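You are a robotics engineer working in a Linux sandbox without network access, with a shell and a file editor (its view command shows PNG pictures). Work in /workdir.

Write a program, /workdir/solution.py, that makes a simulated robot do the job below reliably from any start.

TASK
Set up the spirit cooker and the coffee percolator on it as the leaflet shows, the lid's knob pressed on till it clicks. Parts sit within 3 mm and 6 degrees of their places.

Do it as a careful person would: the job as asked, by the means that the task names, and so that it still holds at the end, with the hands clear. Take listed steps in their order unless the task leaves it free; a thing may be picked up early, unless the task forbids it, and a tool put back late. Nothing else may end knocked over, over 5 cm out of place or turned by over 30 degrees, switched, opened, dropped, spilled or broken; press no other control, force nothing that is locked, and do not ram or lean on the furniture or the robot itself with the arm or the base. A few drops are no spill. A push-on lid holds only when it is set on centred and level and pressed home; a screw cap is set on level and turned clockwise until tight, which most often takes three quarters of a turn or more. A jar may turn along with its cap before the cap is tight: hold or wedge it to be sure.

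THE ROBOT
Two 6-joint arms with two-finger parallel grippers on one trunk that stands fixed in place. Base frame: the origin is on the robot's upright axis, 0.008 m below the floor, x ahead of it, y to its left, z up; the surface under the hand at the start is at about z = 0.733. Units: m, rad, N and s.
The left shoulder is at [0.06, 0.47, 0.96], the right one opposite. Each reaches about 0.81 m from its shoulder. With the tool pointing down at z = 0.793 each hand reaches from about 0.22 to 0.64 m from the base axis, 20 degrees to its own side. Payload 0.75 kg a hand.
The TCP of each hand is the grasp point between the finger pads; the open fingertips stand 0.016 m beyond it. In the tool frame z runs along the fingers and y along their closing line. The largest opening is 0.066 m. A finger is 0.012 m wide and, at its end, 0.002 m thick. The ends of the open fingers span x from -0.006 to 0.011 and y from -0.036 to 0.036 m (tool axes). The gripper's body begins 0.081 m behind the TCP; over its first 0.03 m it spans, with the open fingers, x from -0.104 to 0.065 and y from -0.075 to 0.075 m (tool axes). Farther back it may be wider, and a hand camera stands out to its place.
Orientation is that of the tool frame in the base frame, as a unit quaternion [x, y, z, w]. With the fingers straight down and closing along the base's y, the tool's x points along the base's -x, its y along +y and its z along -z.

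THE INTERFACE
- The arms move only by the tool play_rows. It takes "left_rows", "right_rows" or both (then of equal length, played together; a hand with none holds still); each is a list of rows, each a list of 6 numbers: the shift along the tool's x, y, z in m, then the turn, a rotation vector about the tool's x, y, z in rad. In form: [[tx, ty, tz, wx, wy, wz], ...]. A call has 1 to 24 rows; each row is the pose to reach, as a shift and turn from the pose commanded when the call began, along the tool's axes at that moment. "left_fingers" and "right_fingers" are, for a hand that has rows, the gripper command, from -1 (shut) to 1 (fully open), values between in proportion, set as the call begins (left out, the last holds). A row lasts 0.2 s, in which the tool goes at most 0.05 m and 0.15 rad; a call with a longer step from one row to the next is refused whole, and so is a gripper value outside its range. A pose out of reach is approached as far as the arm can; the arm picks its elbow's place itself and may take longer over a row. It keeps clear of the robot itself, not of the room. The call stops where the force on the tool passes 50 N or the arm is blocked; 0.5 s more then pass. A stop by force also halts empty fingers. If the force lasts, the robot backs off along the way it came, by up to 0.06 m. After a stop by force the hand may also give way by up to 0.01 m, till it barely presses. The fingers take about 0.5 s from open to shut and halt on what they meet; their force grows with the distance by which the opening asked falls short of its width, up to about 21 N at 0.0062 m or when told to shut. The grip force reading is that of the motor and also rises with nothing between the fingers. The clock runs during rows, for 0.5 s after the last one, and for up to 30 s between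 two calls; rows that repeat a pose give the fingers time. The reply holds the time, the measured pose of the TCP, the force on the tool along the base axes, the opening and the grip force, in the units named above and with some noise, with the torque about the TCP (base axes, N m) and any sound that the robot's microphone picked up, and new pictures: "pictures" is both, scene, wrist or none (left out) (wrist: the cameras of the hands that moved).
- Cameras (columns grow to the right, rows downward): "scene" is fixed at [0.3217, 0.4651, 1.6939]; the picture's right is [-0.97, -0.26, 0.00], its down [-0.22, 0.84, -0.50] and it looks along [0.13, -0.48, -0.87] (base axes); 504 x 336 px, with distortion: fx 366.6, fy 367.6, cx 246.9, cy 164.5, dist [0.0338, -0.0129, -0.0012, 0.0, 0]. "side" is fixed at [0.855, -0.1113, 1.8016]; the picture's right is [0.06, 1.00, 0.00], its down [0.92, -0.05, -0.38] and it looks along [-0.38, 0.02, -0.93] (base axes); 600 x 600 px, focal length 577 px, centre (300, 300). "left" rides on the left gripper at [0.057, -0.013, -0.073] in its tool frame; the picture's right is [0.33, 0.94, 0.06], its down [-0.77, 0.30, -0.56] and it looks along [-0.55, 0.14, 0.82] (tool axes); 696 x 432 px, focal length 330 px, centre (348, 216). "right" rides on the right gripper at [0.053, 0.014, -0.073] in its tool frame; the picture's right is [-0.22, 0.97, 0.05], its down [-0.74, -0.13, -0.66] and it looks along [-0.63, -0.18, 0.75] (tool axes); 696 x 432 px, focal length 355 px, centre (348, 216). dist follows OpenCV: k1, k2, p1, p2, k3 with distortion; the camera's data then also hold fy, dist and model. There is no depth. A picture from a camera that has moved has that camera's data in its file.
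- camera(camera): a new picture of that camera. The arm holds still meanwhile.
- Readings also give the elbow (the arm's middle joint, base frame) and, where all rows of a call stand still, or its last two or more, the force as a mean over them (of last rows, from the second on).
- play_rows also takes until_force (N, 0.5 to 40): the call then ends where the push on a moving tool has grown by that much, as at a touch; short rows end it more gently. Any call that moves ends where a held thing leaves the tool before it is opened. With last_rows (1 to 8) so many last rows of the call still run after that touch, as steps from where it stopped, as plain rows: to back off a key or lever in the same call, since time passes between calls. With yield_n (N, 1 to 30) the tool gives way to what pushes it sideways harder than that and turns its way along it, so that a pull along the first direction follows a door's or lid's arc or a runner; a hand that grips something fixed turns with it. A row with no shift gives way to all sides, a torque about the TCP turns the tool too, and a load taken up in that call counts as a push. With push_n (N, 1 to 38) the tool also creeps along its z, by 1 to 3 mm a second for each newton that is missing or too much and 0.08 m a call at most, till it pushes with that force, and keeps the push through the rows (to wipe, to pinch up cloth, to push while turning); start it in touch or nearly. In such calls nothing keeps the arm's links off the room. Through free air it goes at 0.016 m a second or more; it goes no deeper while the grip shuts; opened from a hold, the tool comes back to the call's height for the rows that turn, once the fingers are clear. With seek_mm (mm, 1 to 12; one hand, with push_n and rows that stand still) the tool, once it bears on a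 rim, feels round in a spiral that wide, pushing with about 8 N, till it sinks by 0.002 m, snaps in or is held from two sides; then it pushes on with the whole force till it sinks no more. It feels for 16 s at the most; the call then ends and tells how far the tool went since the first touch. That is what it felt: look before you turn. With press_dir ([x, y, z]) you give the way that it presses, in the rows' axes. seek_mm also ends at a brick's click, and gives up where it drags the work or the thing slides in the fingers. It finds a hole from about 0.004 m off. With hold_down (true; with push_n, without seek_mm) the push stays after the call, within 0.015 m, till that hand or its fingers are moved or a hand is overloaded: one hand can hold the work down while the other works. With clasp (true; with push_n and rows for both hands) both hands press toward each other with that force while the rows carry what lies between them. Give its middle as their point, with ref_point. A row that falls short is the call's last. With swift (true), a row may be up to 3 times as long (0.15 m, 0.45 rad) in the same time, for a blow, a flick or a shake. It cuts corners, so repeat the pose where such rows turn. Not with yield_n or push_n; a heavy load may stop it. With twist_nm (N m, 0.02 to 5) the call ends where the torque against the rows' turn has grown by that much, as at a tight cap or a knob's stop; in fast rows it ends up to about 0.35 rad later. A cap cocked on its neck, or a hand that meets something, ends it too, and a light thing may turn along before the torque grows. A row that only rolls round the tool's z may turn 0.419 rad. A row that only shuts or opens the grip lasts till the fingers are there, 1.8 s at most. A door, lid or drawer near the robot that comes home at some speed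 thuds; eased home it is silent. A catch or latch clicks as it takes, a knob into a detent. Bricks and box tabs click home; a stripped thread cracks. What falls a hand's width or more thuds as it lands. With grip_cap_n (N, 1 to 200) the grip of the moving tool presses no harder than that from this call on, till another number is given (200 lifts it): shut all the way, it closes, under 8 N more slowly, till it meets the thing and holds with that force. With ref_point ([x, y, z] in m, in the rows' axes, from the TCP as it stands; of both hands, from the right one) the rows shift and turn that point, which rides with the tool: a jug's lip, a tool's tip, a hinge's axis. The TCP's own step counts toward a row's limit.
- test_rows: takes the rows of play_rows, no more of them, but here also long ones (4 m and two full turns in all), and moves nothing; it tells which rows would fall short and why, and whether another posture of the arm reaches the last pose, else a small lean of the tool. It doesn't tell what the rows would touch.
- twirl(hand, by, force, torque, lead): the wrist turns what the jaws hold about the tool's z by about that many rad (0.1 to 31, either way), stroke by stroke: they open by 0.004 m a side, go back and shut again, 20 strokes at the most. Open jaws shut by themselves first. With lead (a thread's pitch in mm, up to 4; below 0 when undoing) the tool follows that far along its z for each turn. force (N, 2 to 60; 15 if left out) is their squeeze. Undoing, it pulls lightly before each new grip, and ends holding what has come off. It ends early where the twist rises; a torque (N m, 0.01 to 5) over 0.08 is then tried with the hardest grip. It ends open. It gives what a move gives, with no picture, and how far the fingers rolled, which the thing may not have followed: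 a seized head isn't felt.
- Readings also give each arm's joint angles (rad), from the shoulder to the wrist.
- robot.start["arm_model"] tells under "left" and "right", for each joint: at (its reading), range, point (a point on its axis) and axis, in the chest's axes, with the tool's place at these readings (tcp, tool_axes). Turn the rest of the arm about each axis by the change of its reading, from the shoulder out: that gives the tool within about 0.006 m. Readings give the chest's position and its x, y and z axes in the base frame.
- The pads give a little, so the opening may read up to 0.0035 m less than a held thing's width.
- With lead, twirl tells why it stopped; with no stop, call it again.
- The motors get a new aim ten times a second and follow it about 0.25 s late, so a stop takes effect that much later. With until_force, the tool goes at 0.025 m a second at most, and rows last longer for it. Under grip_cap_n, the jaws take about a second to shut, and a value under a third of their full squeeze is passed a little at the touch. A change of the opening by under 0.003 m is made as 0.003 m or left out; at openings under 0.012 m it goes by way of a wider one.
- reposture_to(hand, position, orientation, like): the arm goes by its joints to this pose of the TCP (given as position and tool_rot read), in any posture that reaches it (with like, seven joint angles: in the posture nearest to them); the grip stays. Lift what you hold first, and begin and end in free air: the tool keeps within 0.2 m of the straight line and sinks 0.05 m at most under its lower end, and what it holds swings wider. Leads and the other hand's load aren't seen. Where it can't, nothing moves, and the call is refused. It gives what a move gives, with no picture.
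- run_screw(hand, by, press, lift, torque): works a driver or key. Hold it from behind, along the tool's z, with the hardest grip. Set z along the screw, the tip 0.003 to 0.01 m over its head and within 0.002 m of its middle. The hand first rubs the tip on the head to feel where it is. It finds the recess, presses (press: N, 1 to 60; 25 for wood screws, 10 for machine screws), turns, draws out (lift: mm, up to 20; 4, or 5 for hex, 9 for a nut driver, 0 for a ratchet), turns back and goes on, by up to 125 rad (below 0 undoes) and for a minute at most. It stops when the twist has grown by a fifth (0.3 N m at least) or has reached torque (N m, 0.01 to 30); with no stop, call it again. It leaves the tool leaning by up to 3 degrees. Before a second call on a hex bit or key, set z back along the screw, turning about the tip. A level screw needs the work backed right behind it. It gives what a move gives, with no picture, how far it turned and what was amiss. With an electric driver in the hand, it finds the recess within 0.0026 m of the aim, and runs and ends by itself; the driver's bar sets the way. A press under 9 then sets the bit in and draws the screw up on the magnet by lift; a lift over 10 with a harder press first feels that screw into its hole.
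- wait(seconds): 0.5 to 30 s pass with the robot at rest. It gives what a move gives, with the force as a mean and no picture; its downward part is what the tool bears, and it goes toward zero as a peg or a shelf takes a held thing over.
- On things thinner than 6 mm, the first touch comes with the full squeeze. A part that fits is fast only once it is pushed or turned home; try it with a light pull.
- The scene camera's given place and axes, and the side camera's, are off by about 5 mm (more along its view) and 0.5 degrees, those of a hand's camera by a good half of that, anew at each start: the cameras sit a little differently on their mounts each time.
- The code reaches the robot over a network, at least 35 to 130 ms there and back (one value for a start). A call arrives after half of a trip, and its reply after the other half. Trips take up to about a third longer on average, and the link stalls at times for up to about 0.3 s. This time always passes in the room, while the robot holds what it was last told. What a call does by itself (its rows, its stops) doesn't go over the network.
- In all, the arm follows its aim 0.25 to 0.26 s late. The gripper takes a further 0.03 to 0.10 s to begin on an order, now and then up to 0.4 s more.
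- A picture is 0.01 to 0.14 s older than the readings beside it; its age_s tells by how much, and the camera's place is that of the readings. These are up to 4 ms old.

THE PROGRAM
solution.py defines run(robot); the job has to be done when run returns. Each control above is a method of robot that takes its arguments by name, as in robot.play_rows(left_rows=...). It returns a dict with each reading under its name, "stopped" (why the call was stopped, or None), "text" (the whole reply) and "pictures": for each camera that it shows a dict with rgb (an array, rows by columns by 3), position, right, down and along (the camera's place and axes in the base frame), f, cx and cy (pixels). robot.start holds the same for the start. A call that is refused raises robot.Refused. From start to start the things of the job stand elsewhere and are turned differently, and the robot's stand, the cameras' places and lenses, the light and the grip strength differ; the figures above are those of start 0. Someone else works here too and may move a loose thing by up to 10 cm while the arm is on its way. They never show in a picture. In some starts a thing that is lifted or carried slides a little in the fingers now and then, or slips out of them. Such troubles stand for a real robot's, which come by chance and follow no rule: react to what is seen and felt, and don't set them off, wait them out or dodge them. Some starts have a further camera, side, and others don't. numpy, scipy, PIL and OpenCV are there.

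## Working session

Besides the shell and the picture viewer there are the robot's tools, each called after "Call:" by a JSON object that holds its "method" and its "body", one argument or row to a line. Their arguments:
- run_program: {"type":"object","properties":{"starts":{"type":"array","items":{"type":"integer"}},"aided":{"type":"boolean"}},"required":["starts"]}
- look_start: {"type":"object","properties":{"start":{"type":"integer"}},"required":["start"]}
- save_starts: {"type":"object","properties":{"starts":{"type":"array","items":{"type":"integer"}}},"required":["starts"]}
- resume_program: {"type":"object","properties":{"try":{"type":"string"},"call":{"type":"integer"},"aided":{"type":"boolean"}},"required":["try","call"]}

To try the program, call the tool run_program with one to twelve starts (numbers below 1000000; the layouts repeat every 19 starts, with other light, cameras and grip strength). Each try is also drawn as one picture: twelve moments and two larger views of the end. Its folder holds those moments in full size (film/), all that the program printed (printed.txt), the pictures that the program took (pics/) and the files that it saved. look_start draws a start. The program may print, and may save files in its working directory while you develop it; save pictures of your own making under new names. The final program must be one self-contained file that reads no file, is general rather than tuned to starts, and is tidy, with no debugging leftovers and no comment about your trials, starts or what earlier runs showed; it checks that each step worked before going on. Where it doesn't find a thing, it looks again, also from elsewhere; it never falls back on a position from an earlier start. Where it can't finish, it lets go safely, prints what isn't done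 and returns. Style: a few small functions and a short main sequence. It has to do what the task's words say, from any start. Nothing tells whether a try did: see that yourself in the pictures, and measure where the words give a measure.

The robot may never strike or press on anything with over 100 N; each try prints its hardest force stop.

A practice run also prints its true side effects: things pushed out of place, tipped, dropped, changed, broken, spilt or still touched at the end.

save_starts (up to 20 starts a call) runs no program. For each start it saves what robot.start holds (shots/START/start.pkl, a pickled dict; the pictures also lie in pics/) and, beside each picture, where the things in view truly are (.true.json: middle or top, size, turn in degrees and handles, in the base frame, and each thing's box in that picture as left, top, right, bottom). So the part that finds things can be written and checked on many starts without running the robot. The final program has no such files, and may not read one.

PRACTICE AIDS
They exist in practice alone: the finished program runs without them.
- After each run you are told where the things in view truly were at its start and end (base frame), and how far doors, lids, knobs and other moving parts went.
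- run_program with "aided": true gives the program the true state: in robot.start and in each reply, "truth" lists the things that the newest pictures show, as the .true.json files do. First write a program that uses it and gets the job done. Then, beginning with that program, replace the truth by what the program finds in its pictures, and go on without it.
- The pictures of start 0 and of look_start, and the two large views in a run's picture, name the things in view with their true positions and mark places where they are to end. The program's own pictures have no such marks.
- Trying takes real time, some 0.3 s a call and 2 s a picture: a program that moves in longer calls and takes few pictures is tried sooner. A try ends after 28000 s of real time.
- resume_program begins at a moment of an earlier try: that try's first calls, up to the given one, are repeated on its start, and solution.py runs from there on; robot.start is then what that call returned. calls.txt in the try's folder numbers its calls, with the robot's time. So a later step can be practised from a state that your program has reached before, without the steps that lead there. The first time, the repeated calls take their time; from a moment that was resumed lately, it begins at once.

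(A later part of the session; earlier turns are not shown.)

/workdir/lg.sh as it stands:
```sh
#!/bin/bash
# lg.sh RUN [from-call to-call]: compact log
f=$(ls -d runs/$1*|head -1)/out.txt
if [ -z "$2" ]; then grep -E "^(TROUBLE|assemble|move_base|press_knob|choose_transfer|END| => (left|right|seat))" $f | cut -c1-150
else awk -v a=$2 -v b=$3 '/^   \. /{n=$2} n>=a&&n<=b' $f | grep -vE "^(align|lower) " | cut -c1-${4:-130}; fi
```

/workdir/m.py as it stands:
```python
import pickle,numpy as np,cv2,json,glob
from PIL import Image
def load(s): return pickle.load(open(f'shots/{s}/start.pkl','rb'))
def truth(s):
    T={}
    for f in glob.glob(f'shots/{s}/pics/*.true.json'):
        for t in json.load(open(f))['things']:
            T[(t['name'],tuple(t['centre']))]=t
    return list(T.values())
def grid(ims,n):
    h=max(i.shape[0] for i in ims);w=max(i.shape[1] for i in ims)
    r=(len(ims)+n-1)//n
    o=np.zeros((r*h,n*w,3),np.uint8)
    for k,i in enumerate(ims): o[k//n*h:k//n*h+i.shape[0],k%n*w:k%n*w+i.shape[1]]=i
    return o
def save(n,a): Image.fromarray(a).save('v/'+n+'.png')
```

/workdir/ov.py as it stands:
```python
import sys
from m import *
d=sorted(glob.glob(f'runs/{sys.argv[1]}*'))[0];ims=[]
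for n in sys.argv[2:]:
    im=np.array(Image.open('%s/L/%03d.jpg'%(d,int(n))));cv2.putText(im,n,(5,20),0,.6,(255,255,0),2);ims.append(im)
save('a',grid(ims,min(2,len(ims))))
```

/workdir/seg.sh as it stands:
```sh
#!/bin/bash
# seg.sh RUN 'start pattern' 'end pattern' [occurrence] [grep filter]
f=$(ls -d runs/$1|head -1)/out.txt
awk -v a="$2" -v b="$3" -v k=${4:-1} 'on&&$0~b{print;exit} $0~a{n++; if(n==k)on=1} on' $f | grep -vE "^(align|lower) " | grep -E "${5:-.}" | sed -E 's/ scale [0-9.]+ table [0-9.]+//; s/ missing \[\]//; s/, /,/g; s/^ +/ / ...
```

```bash
cd /workdir && ./seg.sh 015_start8 "^place right wind" "^assemble" 1 | grep -vE "pot6|stem|basket|knob|lid9"
```

```text
place right wind shield base call 260
 . 261 r 6 [579.9,-376.6,921.5] [-0.4,-0.1,-4.9] w 2.7
 . 262 r 10 [356.3,-77.0,925.4] [5.5,7.9,-1.0] w 2.7
 . 263 r 3 [351.3,-71.6,877.8] [-0.1,1.6,0.6] w 2.7
 look 48 right call 264 0.1s
 base0 ok 0.74/1306 step[0.1,0.9,0.0] 0.6deg d[1.0,1.0,-3.0] tilt 0/0
 shield5 ok 0.78/917 step[-1.1,0.3,-1.7] 1.5deg d[3.0,0.0,-4.0] tilt 2/1
 burner1 ok 0.83/1352 step[0.1,0.4,-0.1] 0.2deg d[1.0,-0.0,-2.0] tilt 0/0
 rest2 ok 0.77/258 step[-0.2,0.2,-0.1] 0.2deg d[2.0,-0.0,-2.0] tilt 1/0
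 rest3 ok 0.77/371 step[-0.2,-0.5,-0.1] 0.8deg d[1.0,0.0,-2.0] tilt 1/0
 rest4 ok 0.78/149 step[0.1,-0.0,-0.1] 0.4deg d[1.0,-0.0,-2.0] tilt 0/0
 . 265 r 1 [351.3,-74.9,849.5] [1.4,1.5,2.2] w 2.7
 => align [-1.3,0.0,2.5] rot [-2.0,-15.0,-9.0]
view left call 265
 . 266 l 18 [453.0,83.2,905.2] [-10.1,6.9,-1.4] w 66.0
 . 267 l 3 [451.4,79.0,893.5] [1.9,-2.2,2.3] w 66.0
 look 49 left call 268 0.1s
 base0 ok 0.87/1039 step[0.1,-1.1,-0.4] 0.2deg d[1.0,1.0,-3.0] tilt 0/0
 shield5 ok 0.81/1392 MOVED step[-2.4,-1.7,0.5] 1.1deg d[1.0,-1.0,-2.0] tilt 0/0
 rest2 ok 0.76/140 step[-0.0,-0.1,-0.0] 0.2deg d[2.0,-0.0,-2.0] tilt 0/0
 rest4 ok 0.77/159 step[0.0,-0.0,0.1] 0.2deg d[1.0,0.0,-2.0] tilt 0/0
 look 50 right call 269 0.1s
 base0 ok 0.73/1424 step[-0.1,-0.0,0.1] 0.2deg d[2.0,1.0,-3.0] tilt 0/0
 shield5 ok 0.78/912 MOVED step[2.3,1.6,-0.5] 0.8deg d[3.0,-1.0,-4.0] tilt 1/0
 burner1 ok 0.77/1591 step[0.0,0.2,0.1] 0.2deg d[2.0,0.0,-2.0] tilt 1/0
 rest2 ok 0.75/234 step[0.0,0.1,0.0] 0.0deg d[2.0,-0.0,-2.0] tilt 0/0
 rest3 ok 0.71/167 step[0.1,0.0,0.0] 0.1deg d[1.0,0.0,-2.0] tilt 1/0
 rest4 ok 0.81/178 step[0.0,0.0,-0.1] 0.2deg d[1.0,0.0,-2.0] tilt 0/0
 . 270 r 1 [352.0,-75.0,842.7] [0.4,1.4,1.3] w 2.7
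 => align [-0.6,-0.0,2.4] rot [-5.0,-9.0,3.0]
 . 271 r 1 [352.1,-75.8,836.0] [-1.6,-0.9,1.8] w 2.7
 . 272 r 1 [353.6,-76.0,831.8] [0.0,0.6,1.4] w 2.7
 . 273 r 1 [354.0,-75.6,827.4] [0.6,1.1,0.8] w 2.7
 . 274 r 1 [354.1,-75.7,825.9] [2.1,0.5,1.2] w 2.7
 => lower [1.0,-0.7,0.6] rot [-2.0,-1.0,2.0]
let_go right base call 274
 . 275 r 4 [354.0,-75.8,825.4] [-0.7,-1.6,1.0] w 23.7
 . 276 r 7 [351.6,-79.0,858.0] [-1.1,-0.5,-3.5] w 23.7
 look 51 right call 277 0.1s
 base0 ok 0.58/1168 MOVED step[-2.3,2.3,0.2] 3.4deg d[1.0,-1.0,-3.0] tilt 0/0
 shield5 ok 0.68/689 MOVED step[1.8,-5.5,-1.0] 6.0deg d[2.0,-2.0,-6.0] tilt 6/8
 burner1 ok 0.81/1474 step[-0.3,0.1,0.0] 0.2deg d[2.0,1.0,-2.0] tilt 0/0
 rest2 ok 0.73/136 step[-0.1,0.1,-0.0] 0.0deg d[2.0,-1.0,-2.0] tilt 1/0
 rest3 ok 0.65/164 MOVED step[0.6,3.1,-0.0] 0.6deg d[0.0,1.0,-2.0] tilt 1/5
 rest4 -- 0.76/93 d[1.0,-1.0,-2.0] tilt 0/0
 look 52 left call 278 0.2s
 base0 ok 0.75/1108 step[0.4,-0.3,-0.4] 0.2deg d[1.0,-0.0,-3.0] tilt 0/0
 shield5 ok 0.71/1144 MOVED step[-1.3,-0.1,1.9] 1.4deg d[1.0,-2.0,-4.0] tilt 7/8
 burner1 ok 0.76/141 step[-0.1,0.1,0.3] 0.1deg d[2.0,1.0,-2.0] tilt 0/0
 rest2 ok 0.81/223 step[-0.0,-0.1,-0.1] 0.1deg d[2.0,-0.0,-2.0] tilt 0/0
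 rest4 ok 0.76/197 step[-0.1,0.1,0.0] 0.2deg d[1.0,-1.0,-2.0] tilt 0/0
 . 279 r 6 [351.8,-79.7,976.6] [-2.1,-0.6,-3.6] w 66.0
 . 280 r 12 [346.1,-445.0,1026.4] [6.6,-0.1,2.6] w 66.0
view left call 280
 . 281 l 3 [449.9,80.4,898.3] [-3.4,2.3,-2.5] w 66.0
 . 282 l 20 [323.7,-39.8,906.2] [4.1,-10.6,0.1] w 66.0
 . 283 l 3 [322.2,-40.7,894.2] [0.6,-1.0,2.8] w 66.0
 look 53 left call 284 0.2s
 base0 ok 0.73/905 step[-0.7,0.2,-0.6] 0.1deg d[1.0,-1.0,-3.0] tilt 0/0
 shield5 ok 0.85/1569 MOVED step[1.8,3.3,0.6] 1.4deg d[3.0,-0.0,-4.0] tilt 7/8
 burner1 ok 0.87/904 step[-0.2,-0.0,-0.1] 0.1deg d[2.0,0.0,-2.0] tilt 0/0
 rest2 ok 0.79/262 step[-0.2,0.2,0.1] 0.2deg d[2.0,-0.0,-2.0] tilt 0/0
 rest3 ok 0.65/231 step[-0.1,-0.3,-0.1] 0.7deg d[0.0,1.0,-2.0] tilt 1/5
 rest4 ok 0.86/154 step[0.1,0.0,0.0] 0.3deg d[1.0,-1.0,-2.0] tilt 0/0
 . 285 l 17 [350.0,448.8,1018.3] [5.5,0.3,0.5] w 66.0
 . 286 l 3 [344.7,447.6,1018.4] [-4.2,1.3,-2.9] w 66.0
view right call 286
 . 287 r 20 [419.8,-63.2,897.7] [-8.7,-9.1,-1.8] w 66.0
 look 54 right call 288 0.2s
 base0 ok 0.68/1156 step[1.0,-0.6,-0.1] 0.2deg d[1.0,-0.0,-3.0] tilt 0/0
 shield5 ok 0.84/1696 step[-1.1,-0.5,0.7] 2.9deg d[2.0,-0.0,-3.0] tilt 7/8
 burner1 ok 0.77/864 step[-0.1,-0.1,-0.0] 0.4deg d[2.0,1.0,-3.0] tilt 0/0
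 rest2 ok 0.80/242 step[-0.1,0.1,-0.1] 0.1deg d[3.0,-0.0,-3.0] tilt 0/0
 rest3 ok 0.68/169 step[0.2,-0.2,-0.1] 0.1deg d[1.0,1.0,-2.0] tilt 1/5
 rest4 ok 0.79/213 step[0.0,-0.1,-0.0] 0.3deg d[1.0,-1.0,-2.0] tilt 0/0
TROUBLE in assemble the wind shield does not sit right
 . 289 l 4 [344.7,447.7,1018.4] [-2.9,-0.6,-1.5] w 66.0
 . 290 r 4 [419.4,-62.4,897.7] [-8.5,-8.2,-1.1] w 66.0
 . 291 r 3 [418.7,-63.3,926.4] [-1.4,-0.7,-3.5] w 66.0
survey  call 291
assemble wind shield call 291
```

```bash
cd /workdir && ./seg.sh 015_start8 "^place right wind" "^assemble" 2 | grep -vE "pot6|stem|basket|knob|lid9|rest|burner"; echo; ./seg.sh 015_start17 "^place right wind" "^assemble" 1 | grep -vE "pot6|stem|basket|knob|lid9|rest|burner| \. "; grep -h shield5 runs/015_start17/out.txt | tail -32 | awk 'NR%4==0'
```

```text
place right wind shield base call 309
 . 310 r 3 [334.9,-72.3,913.5] [-0.7,0.5,-4.7] w 2.9
 . 311 r 2 [341.7,-69.7,923.1] [-4.1,-7.8,-3.4] w 2.9
 . 312 r 3 [343.9,-68.1,872.4] [1.7,1.6,1.5] w 2.9
 look 57 right call 313 0.2s
 base0 ok 0.81/1381 MOVED step[-2.6,-0.6,0.2] 0.7deg d[1.0,1.0,-3.0] tilt 0/0
 shield5 ok 0.89/1473 step[1.3,-0.6,0.6] 0.2deg d[2.0,0.0,-1.0] tilt 0/0
 . 314 r 1 [340.7,-72.1,846.7] [0.7,0.6,1.5] w 2.9
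 => align [1.3,-0.1,2.5] rot [-2.0,7.0,-11.0]
view left call 314
 . 315 l 17 [426.8,94.3,909.4] [-7.3,4.3,-0.1] w 66.0
 . 316 l 3 [427.7,86.7,893.6] [0.9,-0.8,2.5] w 66.0
 look 58 left call 317 0.1s
 base0 ok 0.90/1042 step[0.5,0.5,-0.4] 0.2deg d[1.0,0.0,-3.0] tilt 0/0
 shield5 ok 0.79/1437 step[-0.3,-0.8,-0.9] 0.4deg d[2.0,0.0,-1.0] tilt 0/0
 look 59 right call 318 0.1s
 base0 ok 0.79/1200 step[0.4,-0.0,-0.1] 0.2deg d[1.0,0.0,-3.0] tilt 0/0
 shield5 ok 0.82/1458 step[-0.0,0.0,0.0] 0.0deg d[2.0,1.0,-2.0] tilt 0/0
 . 319 r 1 [340.6,-72.0,840.6] [1.3,1.5,1.6] w 2.9
 . 320 r 1 [340.2,-72.3,838.1] [0.4,-0.6,0.8] w 2.9
 . 321 r 1 [340.5,-71.7,837.8] [3.0,3.4,-1.1] w 2.9
 . 322 r 1 [340.1,-71.5,837.8] [-0.3,-0.7,-1.5] w 2.9
 => align [0.6,0.1,0.6] rot [-1.0,0.0,-1.0]
 . 323 r 1 [338.4,-71.1,832.9] [0.3,0.1,0.5] w 2.9
 . 324 r 1 [338.5,-70.8,828.6] [2.8,0.3,1.8] w 2.9
 . 325 r 1 [338.4,-70.4,823.4] [1.3,1.2,1.5] w 2.9
 . 326 r 1 [338.9,-70.4,822.6] [-1.9,-2.7,5.7] w 2.9
 => lower [-0.7,1.1,0.5] rot [-1.0,-0.0,-1.0]
let_go right base call 326
 . 327 r 4 [338.4,-71.2,819.5] [-1.5,-3.5,1.3] w 23.8
 . 328 r 7 [336.2,-74.7,853.0] [0.4,-1.4,-3.8] w 23.8
 look 60 right call 329 0.1s
 base0 ok 0.80/1189 step[0.0,0.0,0.1] 0.2deg d[2.0,-0.0,-3.0] tilt 0/0
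 shield5 ok 0.82/1751 step[0.1,0.8,-1.0] 0.2deg d[2.0,0.0,-3.0] tilt 0/0
 look 61 left call 330 0.2s
 base0 ok 0.77/609 step[0.1,0.2,0.4] 0.0deg d[2.0,-0.0,-3.0] tilt 0/0
 shield5 ok 0.85/1443 step[0.0,-0.7,0.5] 0.5deg d[2.0,-0.0,-2.0] tilt 0/0
 => seat error [-0.6,1.1,-0.2,-0.4,-1.2,10.6]
survey  call 330
assemble pot call 330

place right wind shield base call 340
 look 58 right call 344 0.2s
 base0 ok 0.80/1163 step[-0.3,-0.5,0.3] 0.2deg d[-3.0,-6.0,0.0] tilt 0/0
 shield5 ok 0.86/1218 step[1.2,1.0,0.2] 1.2deg d[-2.0,-6.0,1.0] tilt 2/2
 => align [-0.6,0.8,-1.0] rot [4.0,-5.0,-0.0]
view left call 347
 look 59 left call 349 0.1s
 base0 ok 0.74/845 step[1.0,-0.3,0.0] 0.1deg d[-3.0,-5.0,0.0] tilt 0/0
 shield5 ok 0.82/751 step[-0.3,-0.6,-0.2] 0.4deg d[-3.0,-6.0,1.0] tilt 1/0
 look 60 right call 350 0.2s
 base0 ok 0.78/1033 step[-0.2,-0.1,0.0] 0.2deg d[-3.0,-5.0,0.0] tilt 0/0
 shield5 ok 0.86/1201 step[0.1,0.0,0.0] 0.1deg d[-3.0,-6.0,1.0] tilt 0/0
 => align [0.4,-0.5,0.5] rot [0.0,2.0,-3.0]
 => lower [-0.3,-0.8,0.3] rot [-1.0,5.0,-3.0]
let_go right base call 359
 look 61 right call 362 0.2s
 base0 ok 0.79/1171 step[-0.1,0.4,0.2] 0.1deg d[-4.0,-5.0,0.0] tilt 0/0
 shield5 ok 0.88/1506 step[0.5,0.7,-0.9] 0.4deg d[-3.0,-6.0,-1.0] tilt 0/0
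 look 62 left call 363 0.2s
 base0 ok 0.67/405 step[0.4,-0.3,0.1] 0.1deg d[-4.0,-5.0,0.0] tilt 0/0
 shield5 ok 0.80/881 step[-0.4,-0.4,0.8] 0.4deg d[-4.0,-6.0,-0.0] tilt 0/0
 => seat error [-0.0,-0.2,-0.4,3.1,1.7,10.6]
survey  call 363
assemble pot call 363
      shield5 ok 0.91/137 step[-0.2, 0.1, 0.3] 0.1deg d[-4.0, -6.0, 0.0] tilt 0/0
      shield5 ok 0.63/785 step[0.2, 0.2, -0.2] 0.4deg d[-3.0, -5.0, 0.0] tilt 0/0
      shield5 ok 0.76/368 step[0.2, 0.3, -0.5] 0.3deg d[-3.0, -5.0, 0.0] tilt 0/0
      shield5 ok 0.49/541 MOVED step[-8.7, 0.5, -0.3] 0.3deg d[-3.0, -7.0, -3.0] tilt 0/9
      shield5 ok 0.48/468 step[0.3, -0.2, 0.2] 0.2deg d[-5.0, -2.0, -4.0] tilt 1/9
      shield5 ok 0.62/467 MOVED step[1.8, -2.9, -0.6] 0.8deg d[-5.0, -5.0, -4.0] tilt 2/9
      shield5 ok 0.60/494 step[-0.1, -0.5, 0.2] 1.6deg d[-4.0, -4.0, -5.0] tilt 3/9
      shield5 ok 0.70/441 step[0.6, 0.7, 0.0] 1.1deg d[-4.0, -3.0, -4.0] tilt 3/8
```

```bash
cd /workdir && for s in 8 17; do echo == $s; awk '/^(place|pick|let_go|view|press)/{ph=$0} /^  look/{lk=$2" "$3" call "$5} /shield5/{t=$NF; sub(/.*\//,"",t); if(t!=last){print prev; print "  ->",lk,"|",ph,"|",$0}; last=t; prev=lk" | "ph}' runs/015_start$s/out.txt | tail -8 | cut -c1-170; done; grep -c "shield5.*tilt [0-9]*/[5-9]" runs/01[45]*/out.txt | grep -v ":0"
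```

```text
== 8
48 right call 264 | place right wind shield base call 260
  -> 49 left call 268 | view left call 265 |       shield5 ok 0.81/1392 MOVED step[-2.4, -1.7, 0.5] 1.1deg d[1.0, -1.0, -2.0] tilt 0/0
50 right call 269 | view left call 265
  -> 51 right call 277 | let_go right base call 274 |       shield5 ok 0.68/689 MOVED step[1.8, -5.5, -1.0] 6.0deg d[2.0, -2.0, -6.0] tilt 6/8
56 right call 295 | pick right wind shield call 291
  -> 57 right call 313 | place right wind shield base call 309 |       shield5 ok 0.89/1473 step[1.3, -0.6, 0.6] 0.2deg d[2.0, 0.0, -1.0] tilt 0/0
72 right call 409 | view right call 407
  -> 74 left call 443 | let_go left pot call 440 |       shield5 -- 0.32/304 d[-10.0, -3.0, -5.0] tilt 0/11
== 17
57 right call 322 | pick right wind shield call 315
  -> 58 right call 344 | place right wind shield base call 340 |       shield5 ok 0.86/1218 step[1.2, 1.0, 0.2] 1.2deg d[-2.0, -6.0, 1.0] tilt 2/2
58 right call 344 | place right wind shield base call 340
  -> 59 left call 349 | view left call 347 |       shield5 ok 0.82/751 step[-0.3, -0.6, -0.2] 0.4deg d[-3.0, -6.0, 1.0] tilt 1/0
74 right call 436 | view left call 432
  -> 75 right call 461 | let_go right pot call 458 |       shield5 -- 0.39/618 d[6.0, -9.0, -3.0] tilt 0/9
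95 right call 585 | view left call 582
  -> 96 right call 595 | let_go right lid call 592 |       shield5 ok 0.60/812 step[0.6, -0.1, 0.4] 0.5deg d[-4.0, -3.0, -4.0] tilt 3/8
runs/015_start17/out.txt:18
runs/015_start8/out.txt:6
```

```bash
cd /workdir && ./lg.sh 015_start17 428 461 110 | grep -vE "rest|burner|lid9|knob|basket" | tail -42; python ov.py 015_start17 73 74 75 76
```

```text
   . 437 558.1 r 1 [341.3, -54.9, 983.6] [3.3, 4.2, 2.3] w 8.1
 => align [0.2, 0.3, 1.4] rot [5.0, 9.0, 2.0]
   . 438 558.9 r 1 [341.5, -54.5, 981.1] [3.4, 3.7, 1.1] w 8.1
   . 439 559.7 r 1 [341.2, -55.1, 975.4] [3.3, 4.6, 1.2] w 8.1
   . 440 560.5 r 1 [340.9, -54.6, 971.5] [3.2, 3.6, 2.1] w 8.1
   . 441 561.3 r 1 [340.5, -54.7, 964.8] [2.9, 2.7, 1.8] w 8.1
   . 442 562.1 r 1 [340.5, -55.0, 960.2] [0.7, 1.9, 2.6] w 8.1
   . 443 562.9 r 1 [340.0, -56.0, 950.1] [0.4, 1.3, 1.8] w 8.1
   . 444 563.7 r 1 [341.1, -55.5, 944.6] [0.9, 1.5, 3.0] w 8.1
   . 445 564.5 r 1 [340.5, -56.7, 938.1] [0.0, 0.6, 2.1] w 8.1
   . 446 565.3 r 1 [341.2, -56.5, 931.7] [1.0, 1.2, 2.4] w 8.1
   . 447 566.1 r 1 [341.0, -56.8, 923.5] [0.9, 1.3, 1.5] w 8.1
   . 448 566.9 r 1 [342.5, -57.1, 915.5] [-0.3, -0.4, 1.7] w 8.1
   . 449 567.7 r 1 [342.7, -57.0, 906.2] [0.8, 1.6, 2.0] w 8.1
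   . 450 568.5 r 1 [342.3, -56.0, 903.5] [0.6, 0.5, 2.4] w 8.1
   . 451 569.3 r 1 [342.1, -56.1, 898.4] [0.6, 1.5, 2.2] w 8.1
   . 452 570.1 r 1 [341.4, -57.5, 892.2] [-0.7, 0.1, 0.9] w 8.1
   . 453 570.9 r 1 [341.2, -57.6, 890.5] [-1.2, -1.2, 1.1] w 8.1
 => lower [-0.9, -1.4, -0.5] rot [-1.0, 12.0, 3.0]
   . 454 571.7 r 1 [341.7, -57.3, 888.5] [3.5, 5.7, 2.3] w 8.1
   . 455 572.5 r 1 [341.7, -57.2, 888.5] [2.1, 3.0, 0.4] w 8.1
 => align [-0.3, -0.6, -1.6] rot [-2.0, 7.0, -1.0]
   . 456 573.3 r 1 [342.7, -55.8, 888.4] [3.7, 5.2, 7.1] w 8.1
   . 457 574.1 r 1 [342.7, -56.2, 888.4] [2.7, 3.5, 5.1] w 8.1
   . 458 574.9 r 1 [342.9, -56.9, 887.2] [4.5, 4.7, 10.9] w 8.1
 => lower [1.8, 0.7, 0.6] rot [2.0, -9.0, -2.0]
let_go right pot call 458
   . 459 576.5 r 4 [340.3, -57.8, 882.4] [0.8, 0.0, 1.0] w 27.9
   . 460 578.6 r 7 [337.8, -60.0, 918.1] [-0.6, 0.1, -3.6] w 27.9
  look 75 right call 461 0.2s scale 0.9640 table 0.7303 missing []
      base0 ok 0.67/312 step[-0.8, -0.1, -0.1] 0.7deg d[-3.0, -5.0, 0.0] tilt 0/0
      shield5 -- 0.39/618 d[6.0, -9.0, -3.0] tilt 0/9
      pot6 ok 0.80/1363 step[0.0, -0.2, 0.7] 0.6deg d[-3.0, -5.0, 0.0] tilt 0/0
      stem7 ok 0.80/533 step[-1.0, -0.0, 1.6] 1.0deg d[-3.0, -6.0, 0.0] tilt 0/0
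  look 76 left call 462 0.2s scale 0.9640 table 0.7303 missing []
      base0 ok 0.68/188 step[-0.4, 0.0, 0.1] 0.2deg d[-3.0, -5.0, 0.0] tilt 0/0
      shield5 ok 0.49/541 MOVED step[-8.7, 0.5, -0.3] 0.3deg d[-3.0, -7.0, -3.0] tilt 0/9
      pot6 ok 0.71/783 step[0.4, -0.2, 0.0] 0.3deg d[-3.0, -5.0, 0.0] tilt 0/0
      stem7 -- 0.88/93 d[-3.0, -5.0, 0.0] tilt 0/0
 => seat error [1.3, -0.1, 0.4, -2.0, 1.9, -9.1]
survey  call 462
 => right lean 0.00 0.1s
```

View /workdir/v/a.png

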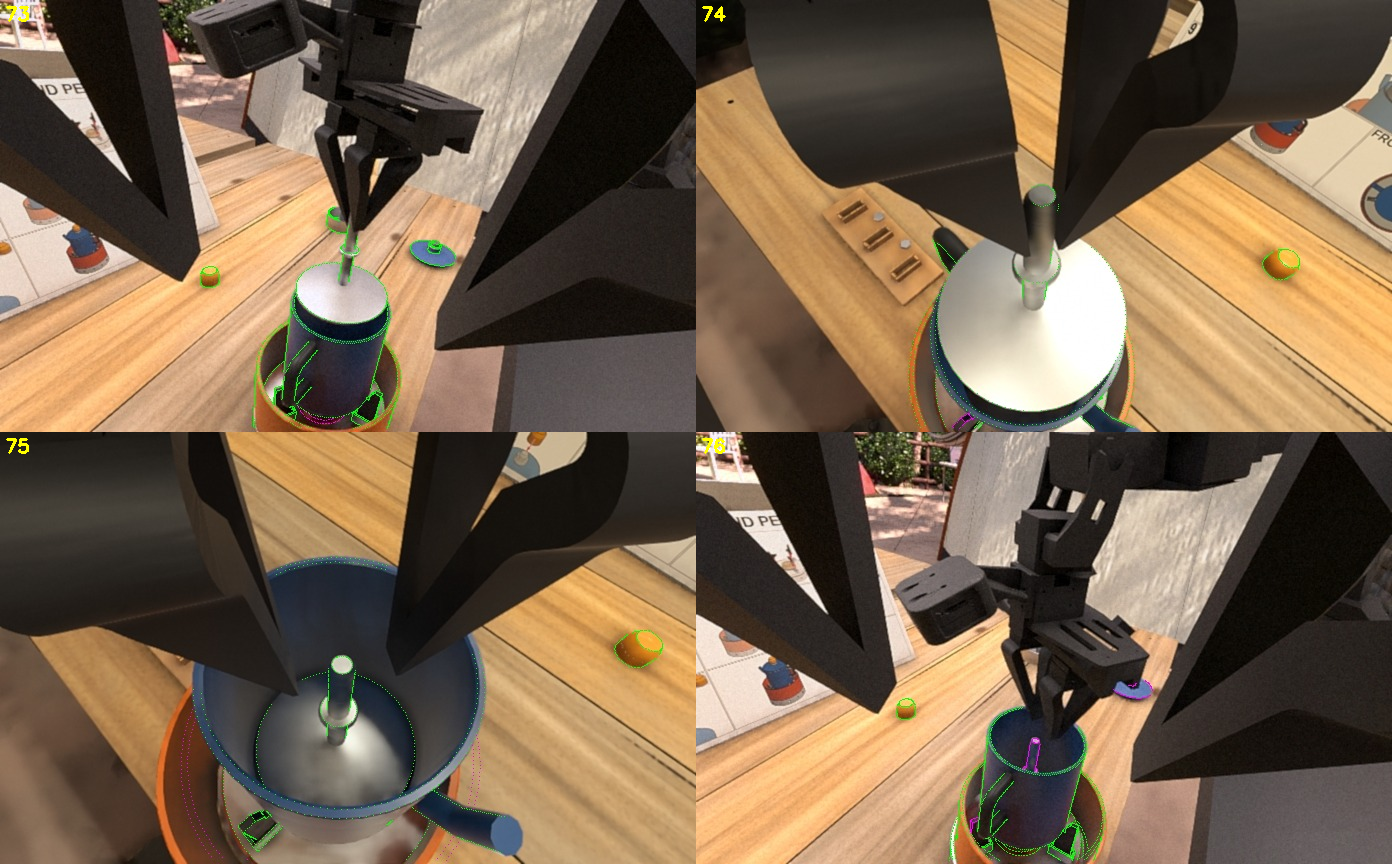

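```bash
cd /workdir && python - <<'E'
from m import *
def g(r,n):return cv2.imdecode(pickle.load(open(f'runs/{r}/L/%03d.pkl'%n,'rb'))['rgb'],1)[::-1,::-1]
save('a',grid([g('015_start8',n) for n in(49,52,53,54)],2))
for n in(50,51,52,72,74):
    print(n,[(t['name'][-6:],t['centre'],t['yaw'],t['tilt'],t['foot_top_z']) for t in pickle.load(open(f'runs/015_start8/L/%03d.pkl'%n,'rb'))['truth'] if t['name'][-4:] in('base','ield',' pot')])
for n in(74,75,96):
    print(n,[(t['name'][-6:],t['centre'],t['yaw'],t['tilt'],t['foot_top_z']) for t in pickle.load(open(f'runs/015_start17/L/%03d.pkl'%n,'rb'))['truth'] if t['name'][-4:] in('base','ield',' pot')])
E
```

```text
50 [('r base', [0.388, -0.016, 0.759], 88.0, 0, [0.734, 0.783]), ('shield', [0.385, -0.015, 0.819], -60.0, 0, [0.787, 0.851]), ('or pot', [0.392, -0.331, 0.781], -70.0, 0, [0.734, 0.828])]
51 [('r base', [0.386, -0.016, 0.759], 85.0, 0, [0.734, 0.783]), ('shield', [0.388, -0.024, 0.797], -32.0, 8, [0.752, 0.841]), ('or pot', [0.392, -0.331, 0.781], -70.0, 0, [0.734, 0.828])]
52 [('r base', [0.386, -0.016, 0.759], 85.0, 0, [0.734, 0.783]), ('shield', [0.388, -0.024, 0.797], -32.0, 8, [0.752, 0.841]), ('or pot', [0.392, -0.331, 0.781], -70.0, 0, [0.734, 0.828])]
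72 [('r base', [0.384, -0.018, 0.759], 84.0, 0, [0.734, 0.783]), ('shield', [0.384, -0.017, 0.794], -21.0, 0, [0.762, 0.826]), ('or pot', [0.389, -0.02, 0.854], -36.0, 0, [0.807, 0.901])]
74 [('r base', [0.384, -0.019, 0.759], 80.0, 0, [0.734, 0.783]), ('shield', [0.395, -0.014, 0.796], 51.0, 11, [0.747, 0.845]), ('or pot', [0.39, -0.021, 0.854], -37.0, 0, [0.807, 0.901])]
74 [('r base', [0.342, -0.057, 0.754], -30.0, 0, [0.73, 0.778]), ('shield', [0.342, -0.057, 0.79], -87.0, 0, [0.758, 0.821]), ('or pot', [0.342, -0.053, 0.849], 88.0, 0, [0.803, 0.896])]
75 [('r base', [0.342, -0.058, 0.754], -30.0, 0, [0.73, 0.778]), ('shield', [0.333, -0.054, 0.793], -105.0, 9, [0.749, 0.836]), ('or pot', [0.342, -0.053, 0.849], 88.0, 0, [0.802, 0.896])]
96 [('r base', [0.342, -0.058, 0.754], -30.0, 0, [0.73, 0.778]), ('shield', [0.333, -0.054, 0.793], -105.0, 8, [0.749, 0.836]), ('or pot', [0.343, -0.053, 0.849], 88.0, 0, [0.803, 0.896])]
```

View /workdir/v/a.png

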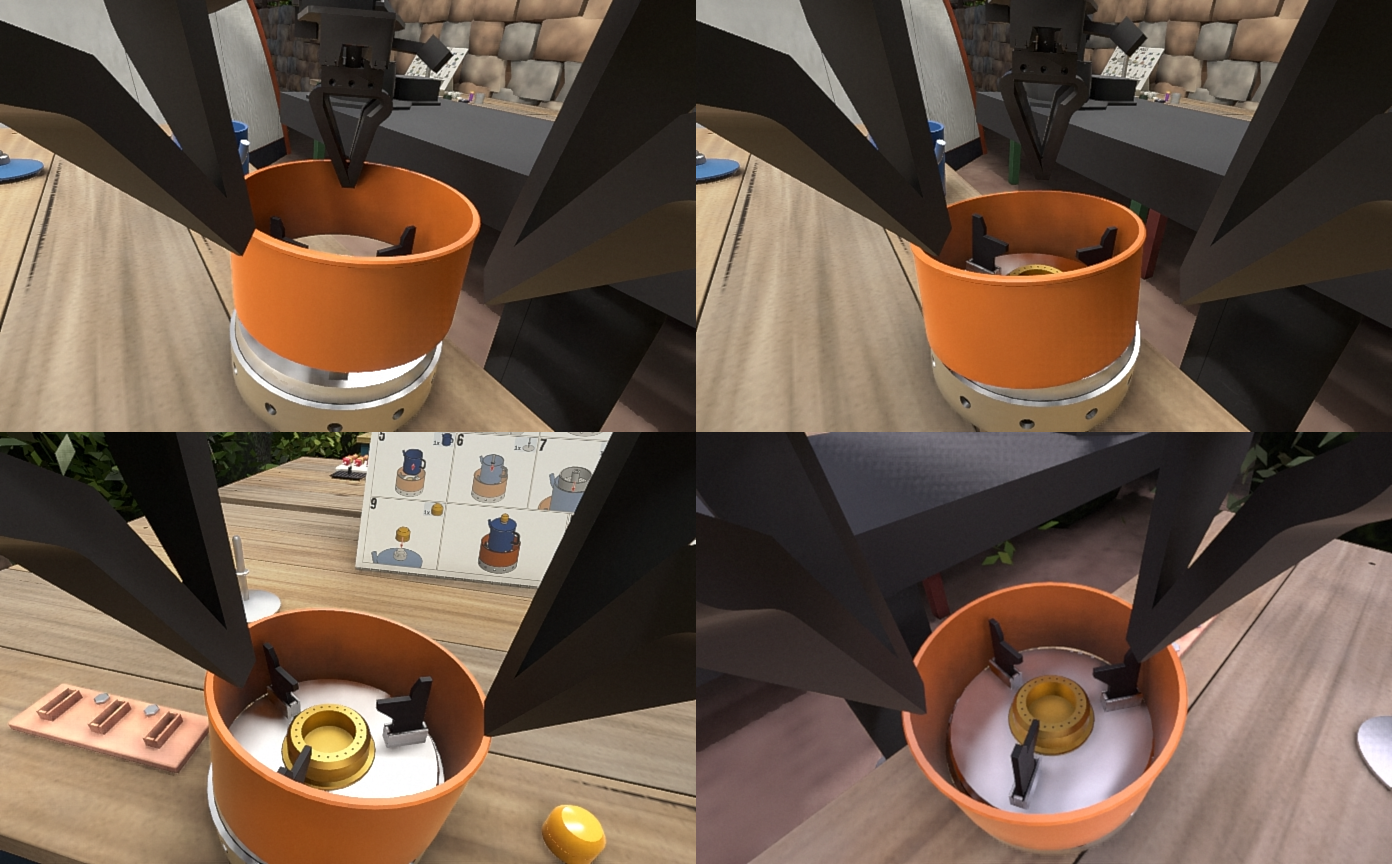

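```bash
cd /workdir && cat > an3.py <<'E'
from m import *
import sys
for d in sorted(glob.glob(sys.argv[1])):
    out=[];sz=0;b=None
    for f in sorted(glob.glob(d+'/L/[0-9]*.pkl')):
        T={t['name'][-4:]:t for t in pickle.load(open(f,'rb'))['truth']};b=T.get('base',b)
        if b and 'ield' in T:
            s=T['ield'];dd=np.subtract(s['centre'],b['centre'])
            if np.hypot(*dd[:2])<.02 and dd[2]<.042:
                x='%d/%d%s'%(b['yaw'],s['yaw'],'T'*(s['tilt']>3));sz=b['size'][0],s['size'][0]
                if not out or out[-1].split(':')[1]!=x:out.append(f[-6:-4]+':'+x)
    if out:print(d[5:],sz,*out)
E
python an3.py 'runs/01[2-5]*'
```

```text
012_start1 (0.148, 0.149) 47:0/-110
013_start1 (0.148, 0.149) 00:0/-110
014_start0 (0.148, 0.149) 62:-16/-101 76:-17/-92
014_start3 (0.141, 0.142) 48:30/37
014_start4 (0.148, 0.149) 52:76/156
014_start5 (0.141, 0.142) 32:179/51
014_start6 (0.139, 0.14) 67:-135/97 95:-135/93
015_start12 (0.147, 0.148) 62:-31/140
015_start13 (0.141, 0.142) 54:-152/-161
015_start15 (0.145, 0.146) 55:16/58
015_start16 (0.145, 0.146) 51:-150/-143
015_start17 (0.139, 0.14) 61:-30/-87 75:-30/-105T
015_start18 (0.145, 0.146) 81:-59/-52
015_start7 (0.148, 0.149) 78:74/118
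015_start8 (0.14, 0.141) 51:85/-32T 60:84/-21 74:80/51T
015_start9 (0.151, 0.152) 65:-31/48
```

```bash
cd /workdir && for f in runs/01[45]*/out.txt; do awk -v f=$(echo $f|cut -d/ -f2) '/^(place|pick|let_go|press)/{ph=$1" "$3" "$4} /heard/{s=$0; sub(/.*heard/,"",s); printf "%s: %s %s %s| ", f, ph, $11, s}' $f; done; echo; ./seg.sh 015_start7 "^place left pot rest" "^assemble" 1 "rest[234] |=>|TROUB" | head -0; grep -n -B28 "TROUBLE in assemble" runs/015_start7/out.txt | grep -E "rest|look" | cut -c1-120; grep -h "seat error" runs/015_start7/out.txt
```

```text
014_start4: press_knob call 560 10.1] : snap| 014_start6: press_knob call 642 22.7] : snap| 015_start12: press_knob call 638 26.9] : snap| 015_start13: press_knob call 567 15.3] : snap| 015_start15: press_knob call 571 25.2] : snap| 015_start16: press_knob call 583 22.1] : snap| 015_start17: press_knob call 596 23.1] : snap| 015_start18: press_knob call 628 12.9] : snap| 015_start7: press_knob call 662 14.3] : snap| 015_start9: press_knob call 609 19.4] : snap| 
568-      rest2 ok 0.73/156 step[0.0, 0.0, -0.1] 0.1deg d[-1.0, 0.0, -1.0] tilt 0/0
569-      rest3 ok 0.74/134 step[-0.2, -0.0, 0.4] 0.1deg d[-0.0, -0.0, -0.0] tilt 4/5
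570-      rest4 ok 0.71/126 step[0.2, 0.1, 0.0] 0.0deg d[-1.0, 2.0, -0.0] tilt 0/0
575-  look 52 left call 254 0.2s scale 1.0237 table 0.7183 missing []
581-      rest2 ok 0.80/377 step[0.0, 0.0, -0.1] 0.1deg d[-1.0, 1.0, -1.0] tilt 0/0
582-      rest3 ok 0.85/307 step[-0.2, -0.0, -0.3] 0.5deg d[-0.0, 0.0, -1.0] tilt 5/5
587-  look 53 right call 258 0.2s scale 1.0236 table 0.7184 missing []
591-      rest2 ok 0.85/113 step[0.0, 0.0, -0.1] 0.0deg d[-1.0, 1.0, -1.0] tilt 0/0
592-      rest3 ok 0.82/285 step[0.0, 0.1, 0.0] 0.1deg d[-0.0, 0.0, -1.0] tilt 5/5
593-      rest4 ok 0.69/210 step[0.0, 0.0, -0.0] 0.0deg d[-1.0, 2.0, -1.0] tilt 0/0
595:TROUBLE in assemble the pot rest does not sit right
 => seat error [-0.3, 0.3, 0.7, -5.8, -2.6, -5.0]
 => seat error [0.2, -0.2, 0.3, 0.2, -1.6, 8.0]
 => seat error [-0.0, -0.3, -0.0, -4.6, 7.5, -3.1]
 => seat error [0.5, 0.5, -0.0, 2.5, 1.3, 3.2]
 => seat error [-0.0, -0.8, -0.2, 0.2, -0.4, 10.9]
 => seat error [0.1, -0.7, 0.4, 3.4, -1.4, 6.6]
 => seat error [1.2, 1.0, 0.3, 0.3, 0.8, -3.3]
 => seat error [-0.5, 0.3, 0.1, 0.3, 0.5, -7.5]
 => seat error [0.5, -1.2, 0.1, 0.2, -1.1, 0.7]
 => seat error [-0.0, -0.1, -0.9, 3.2, 4.5, 10.3]
```

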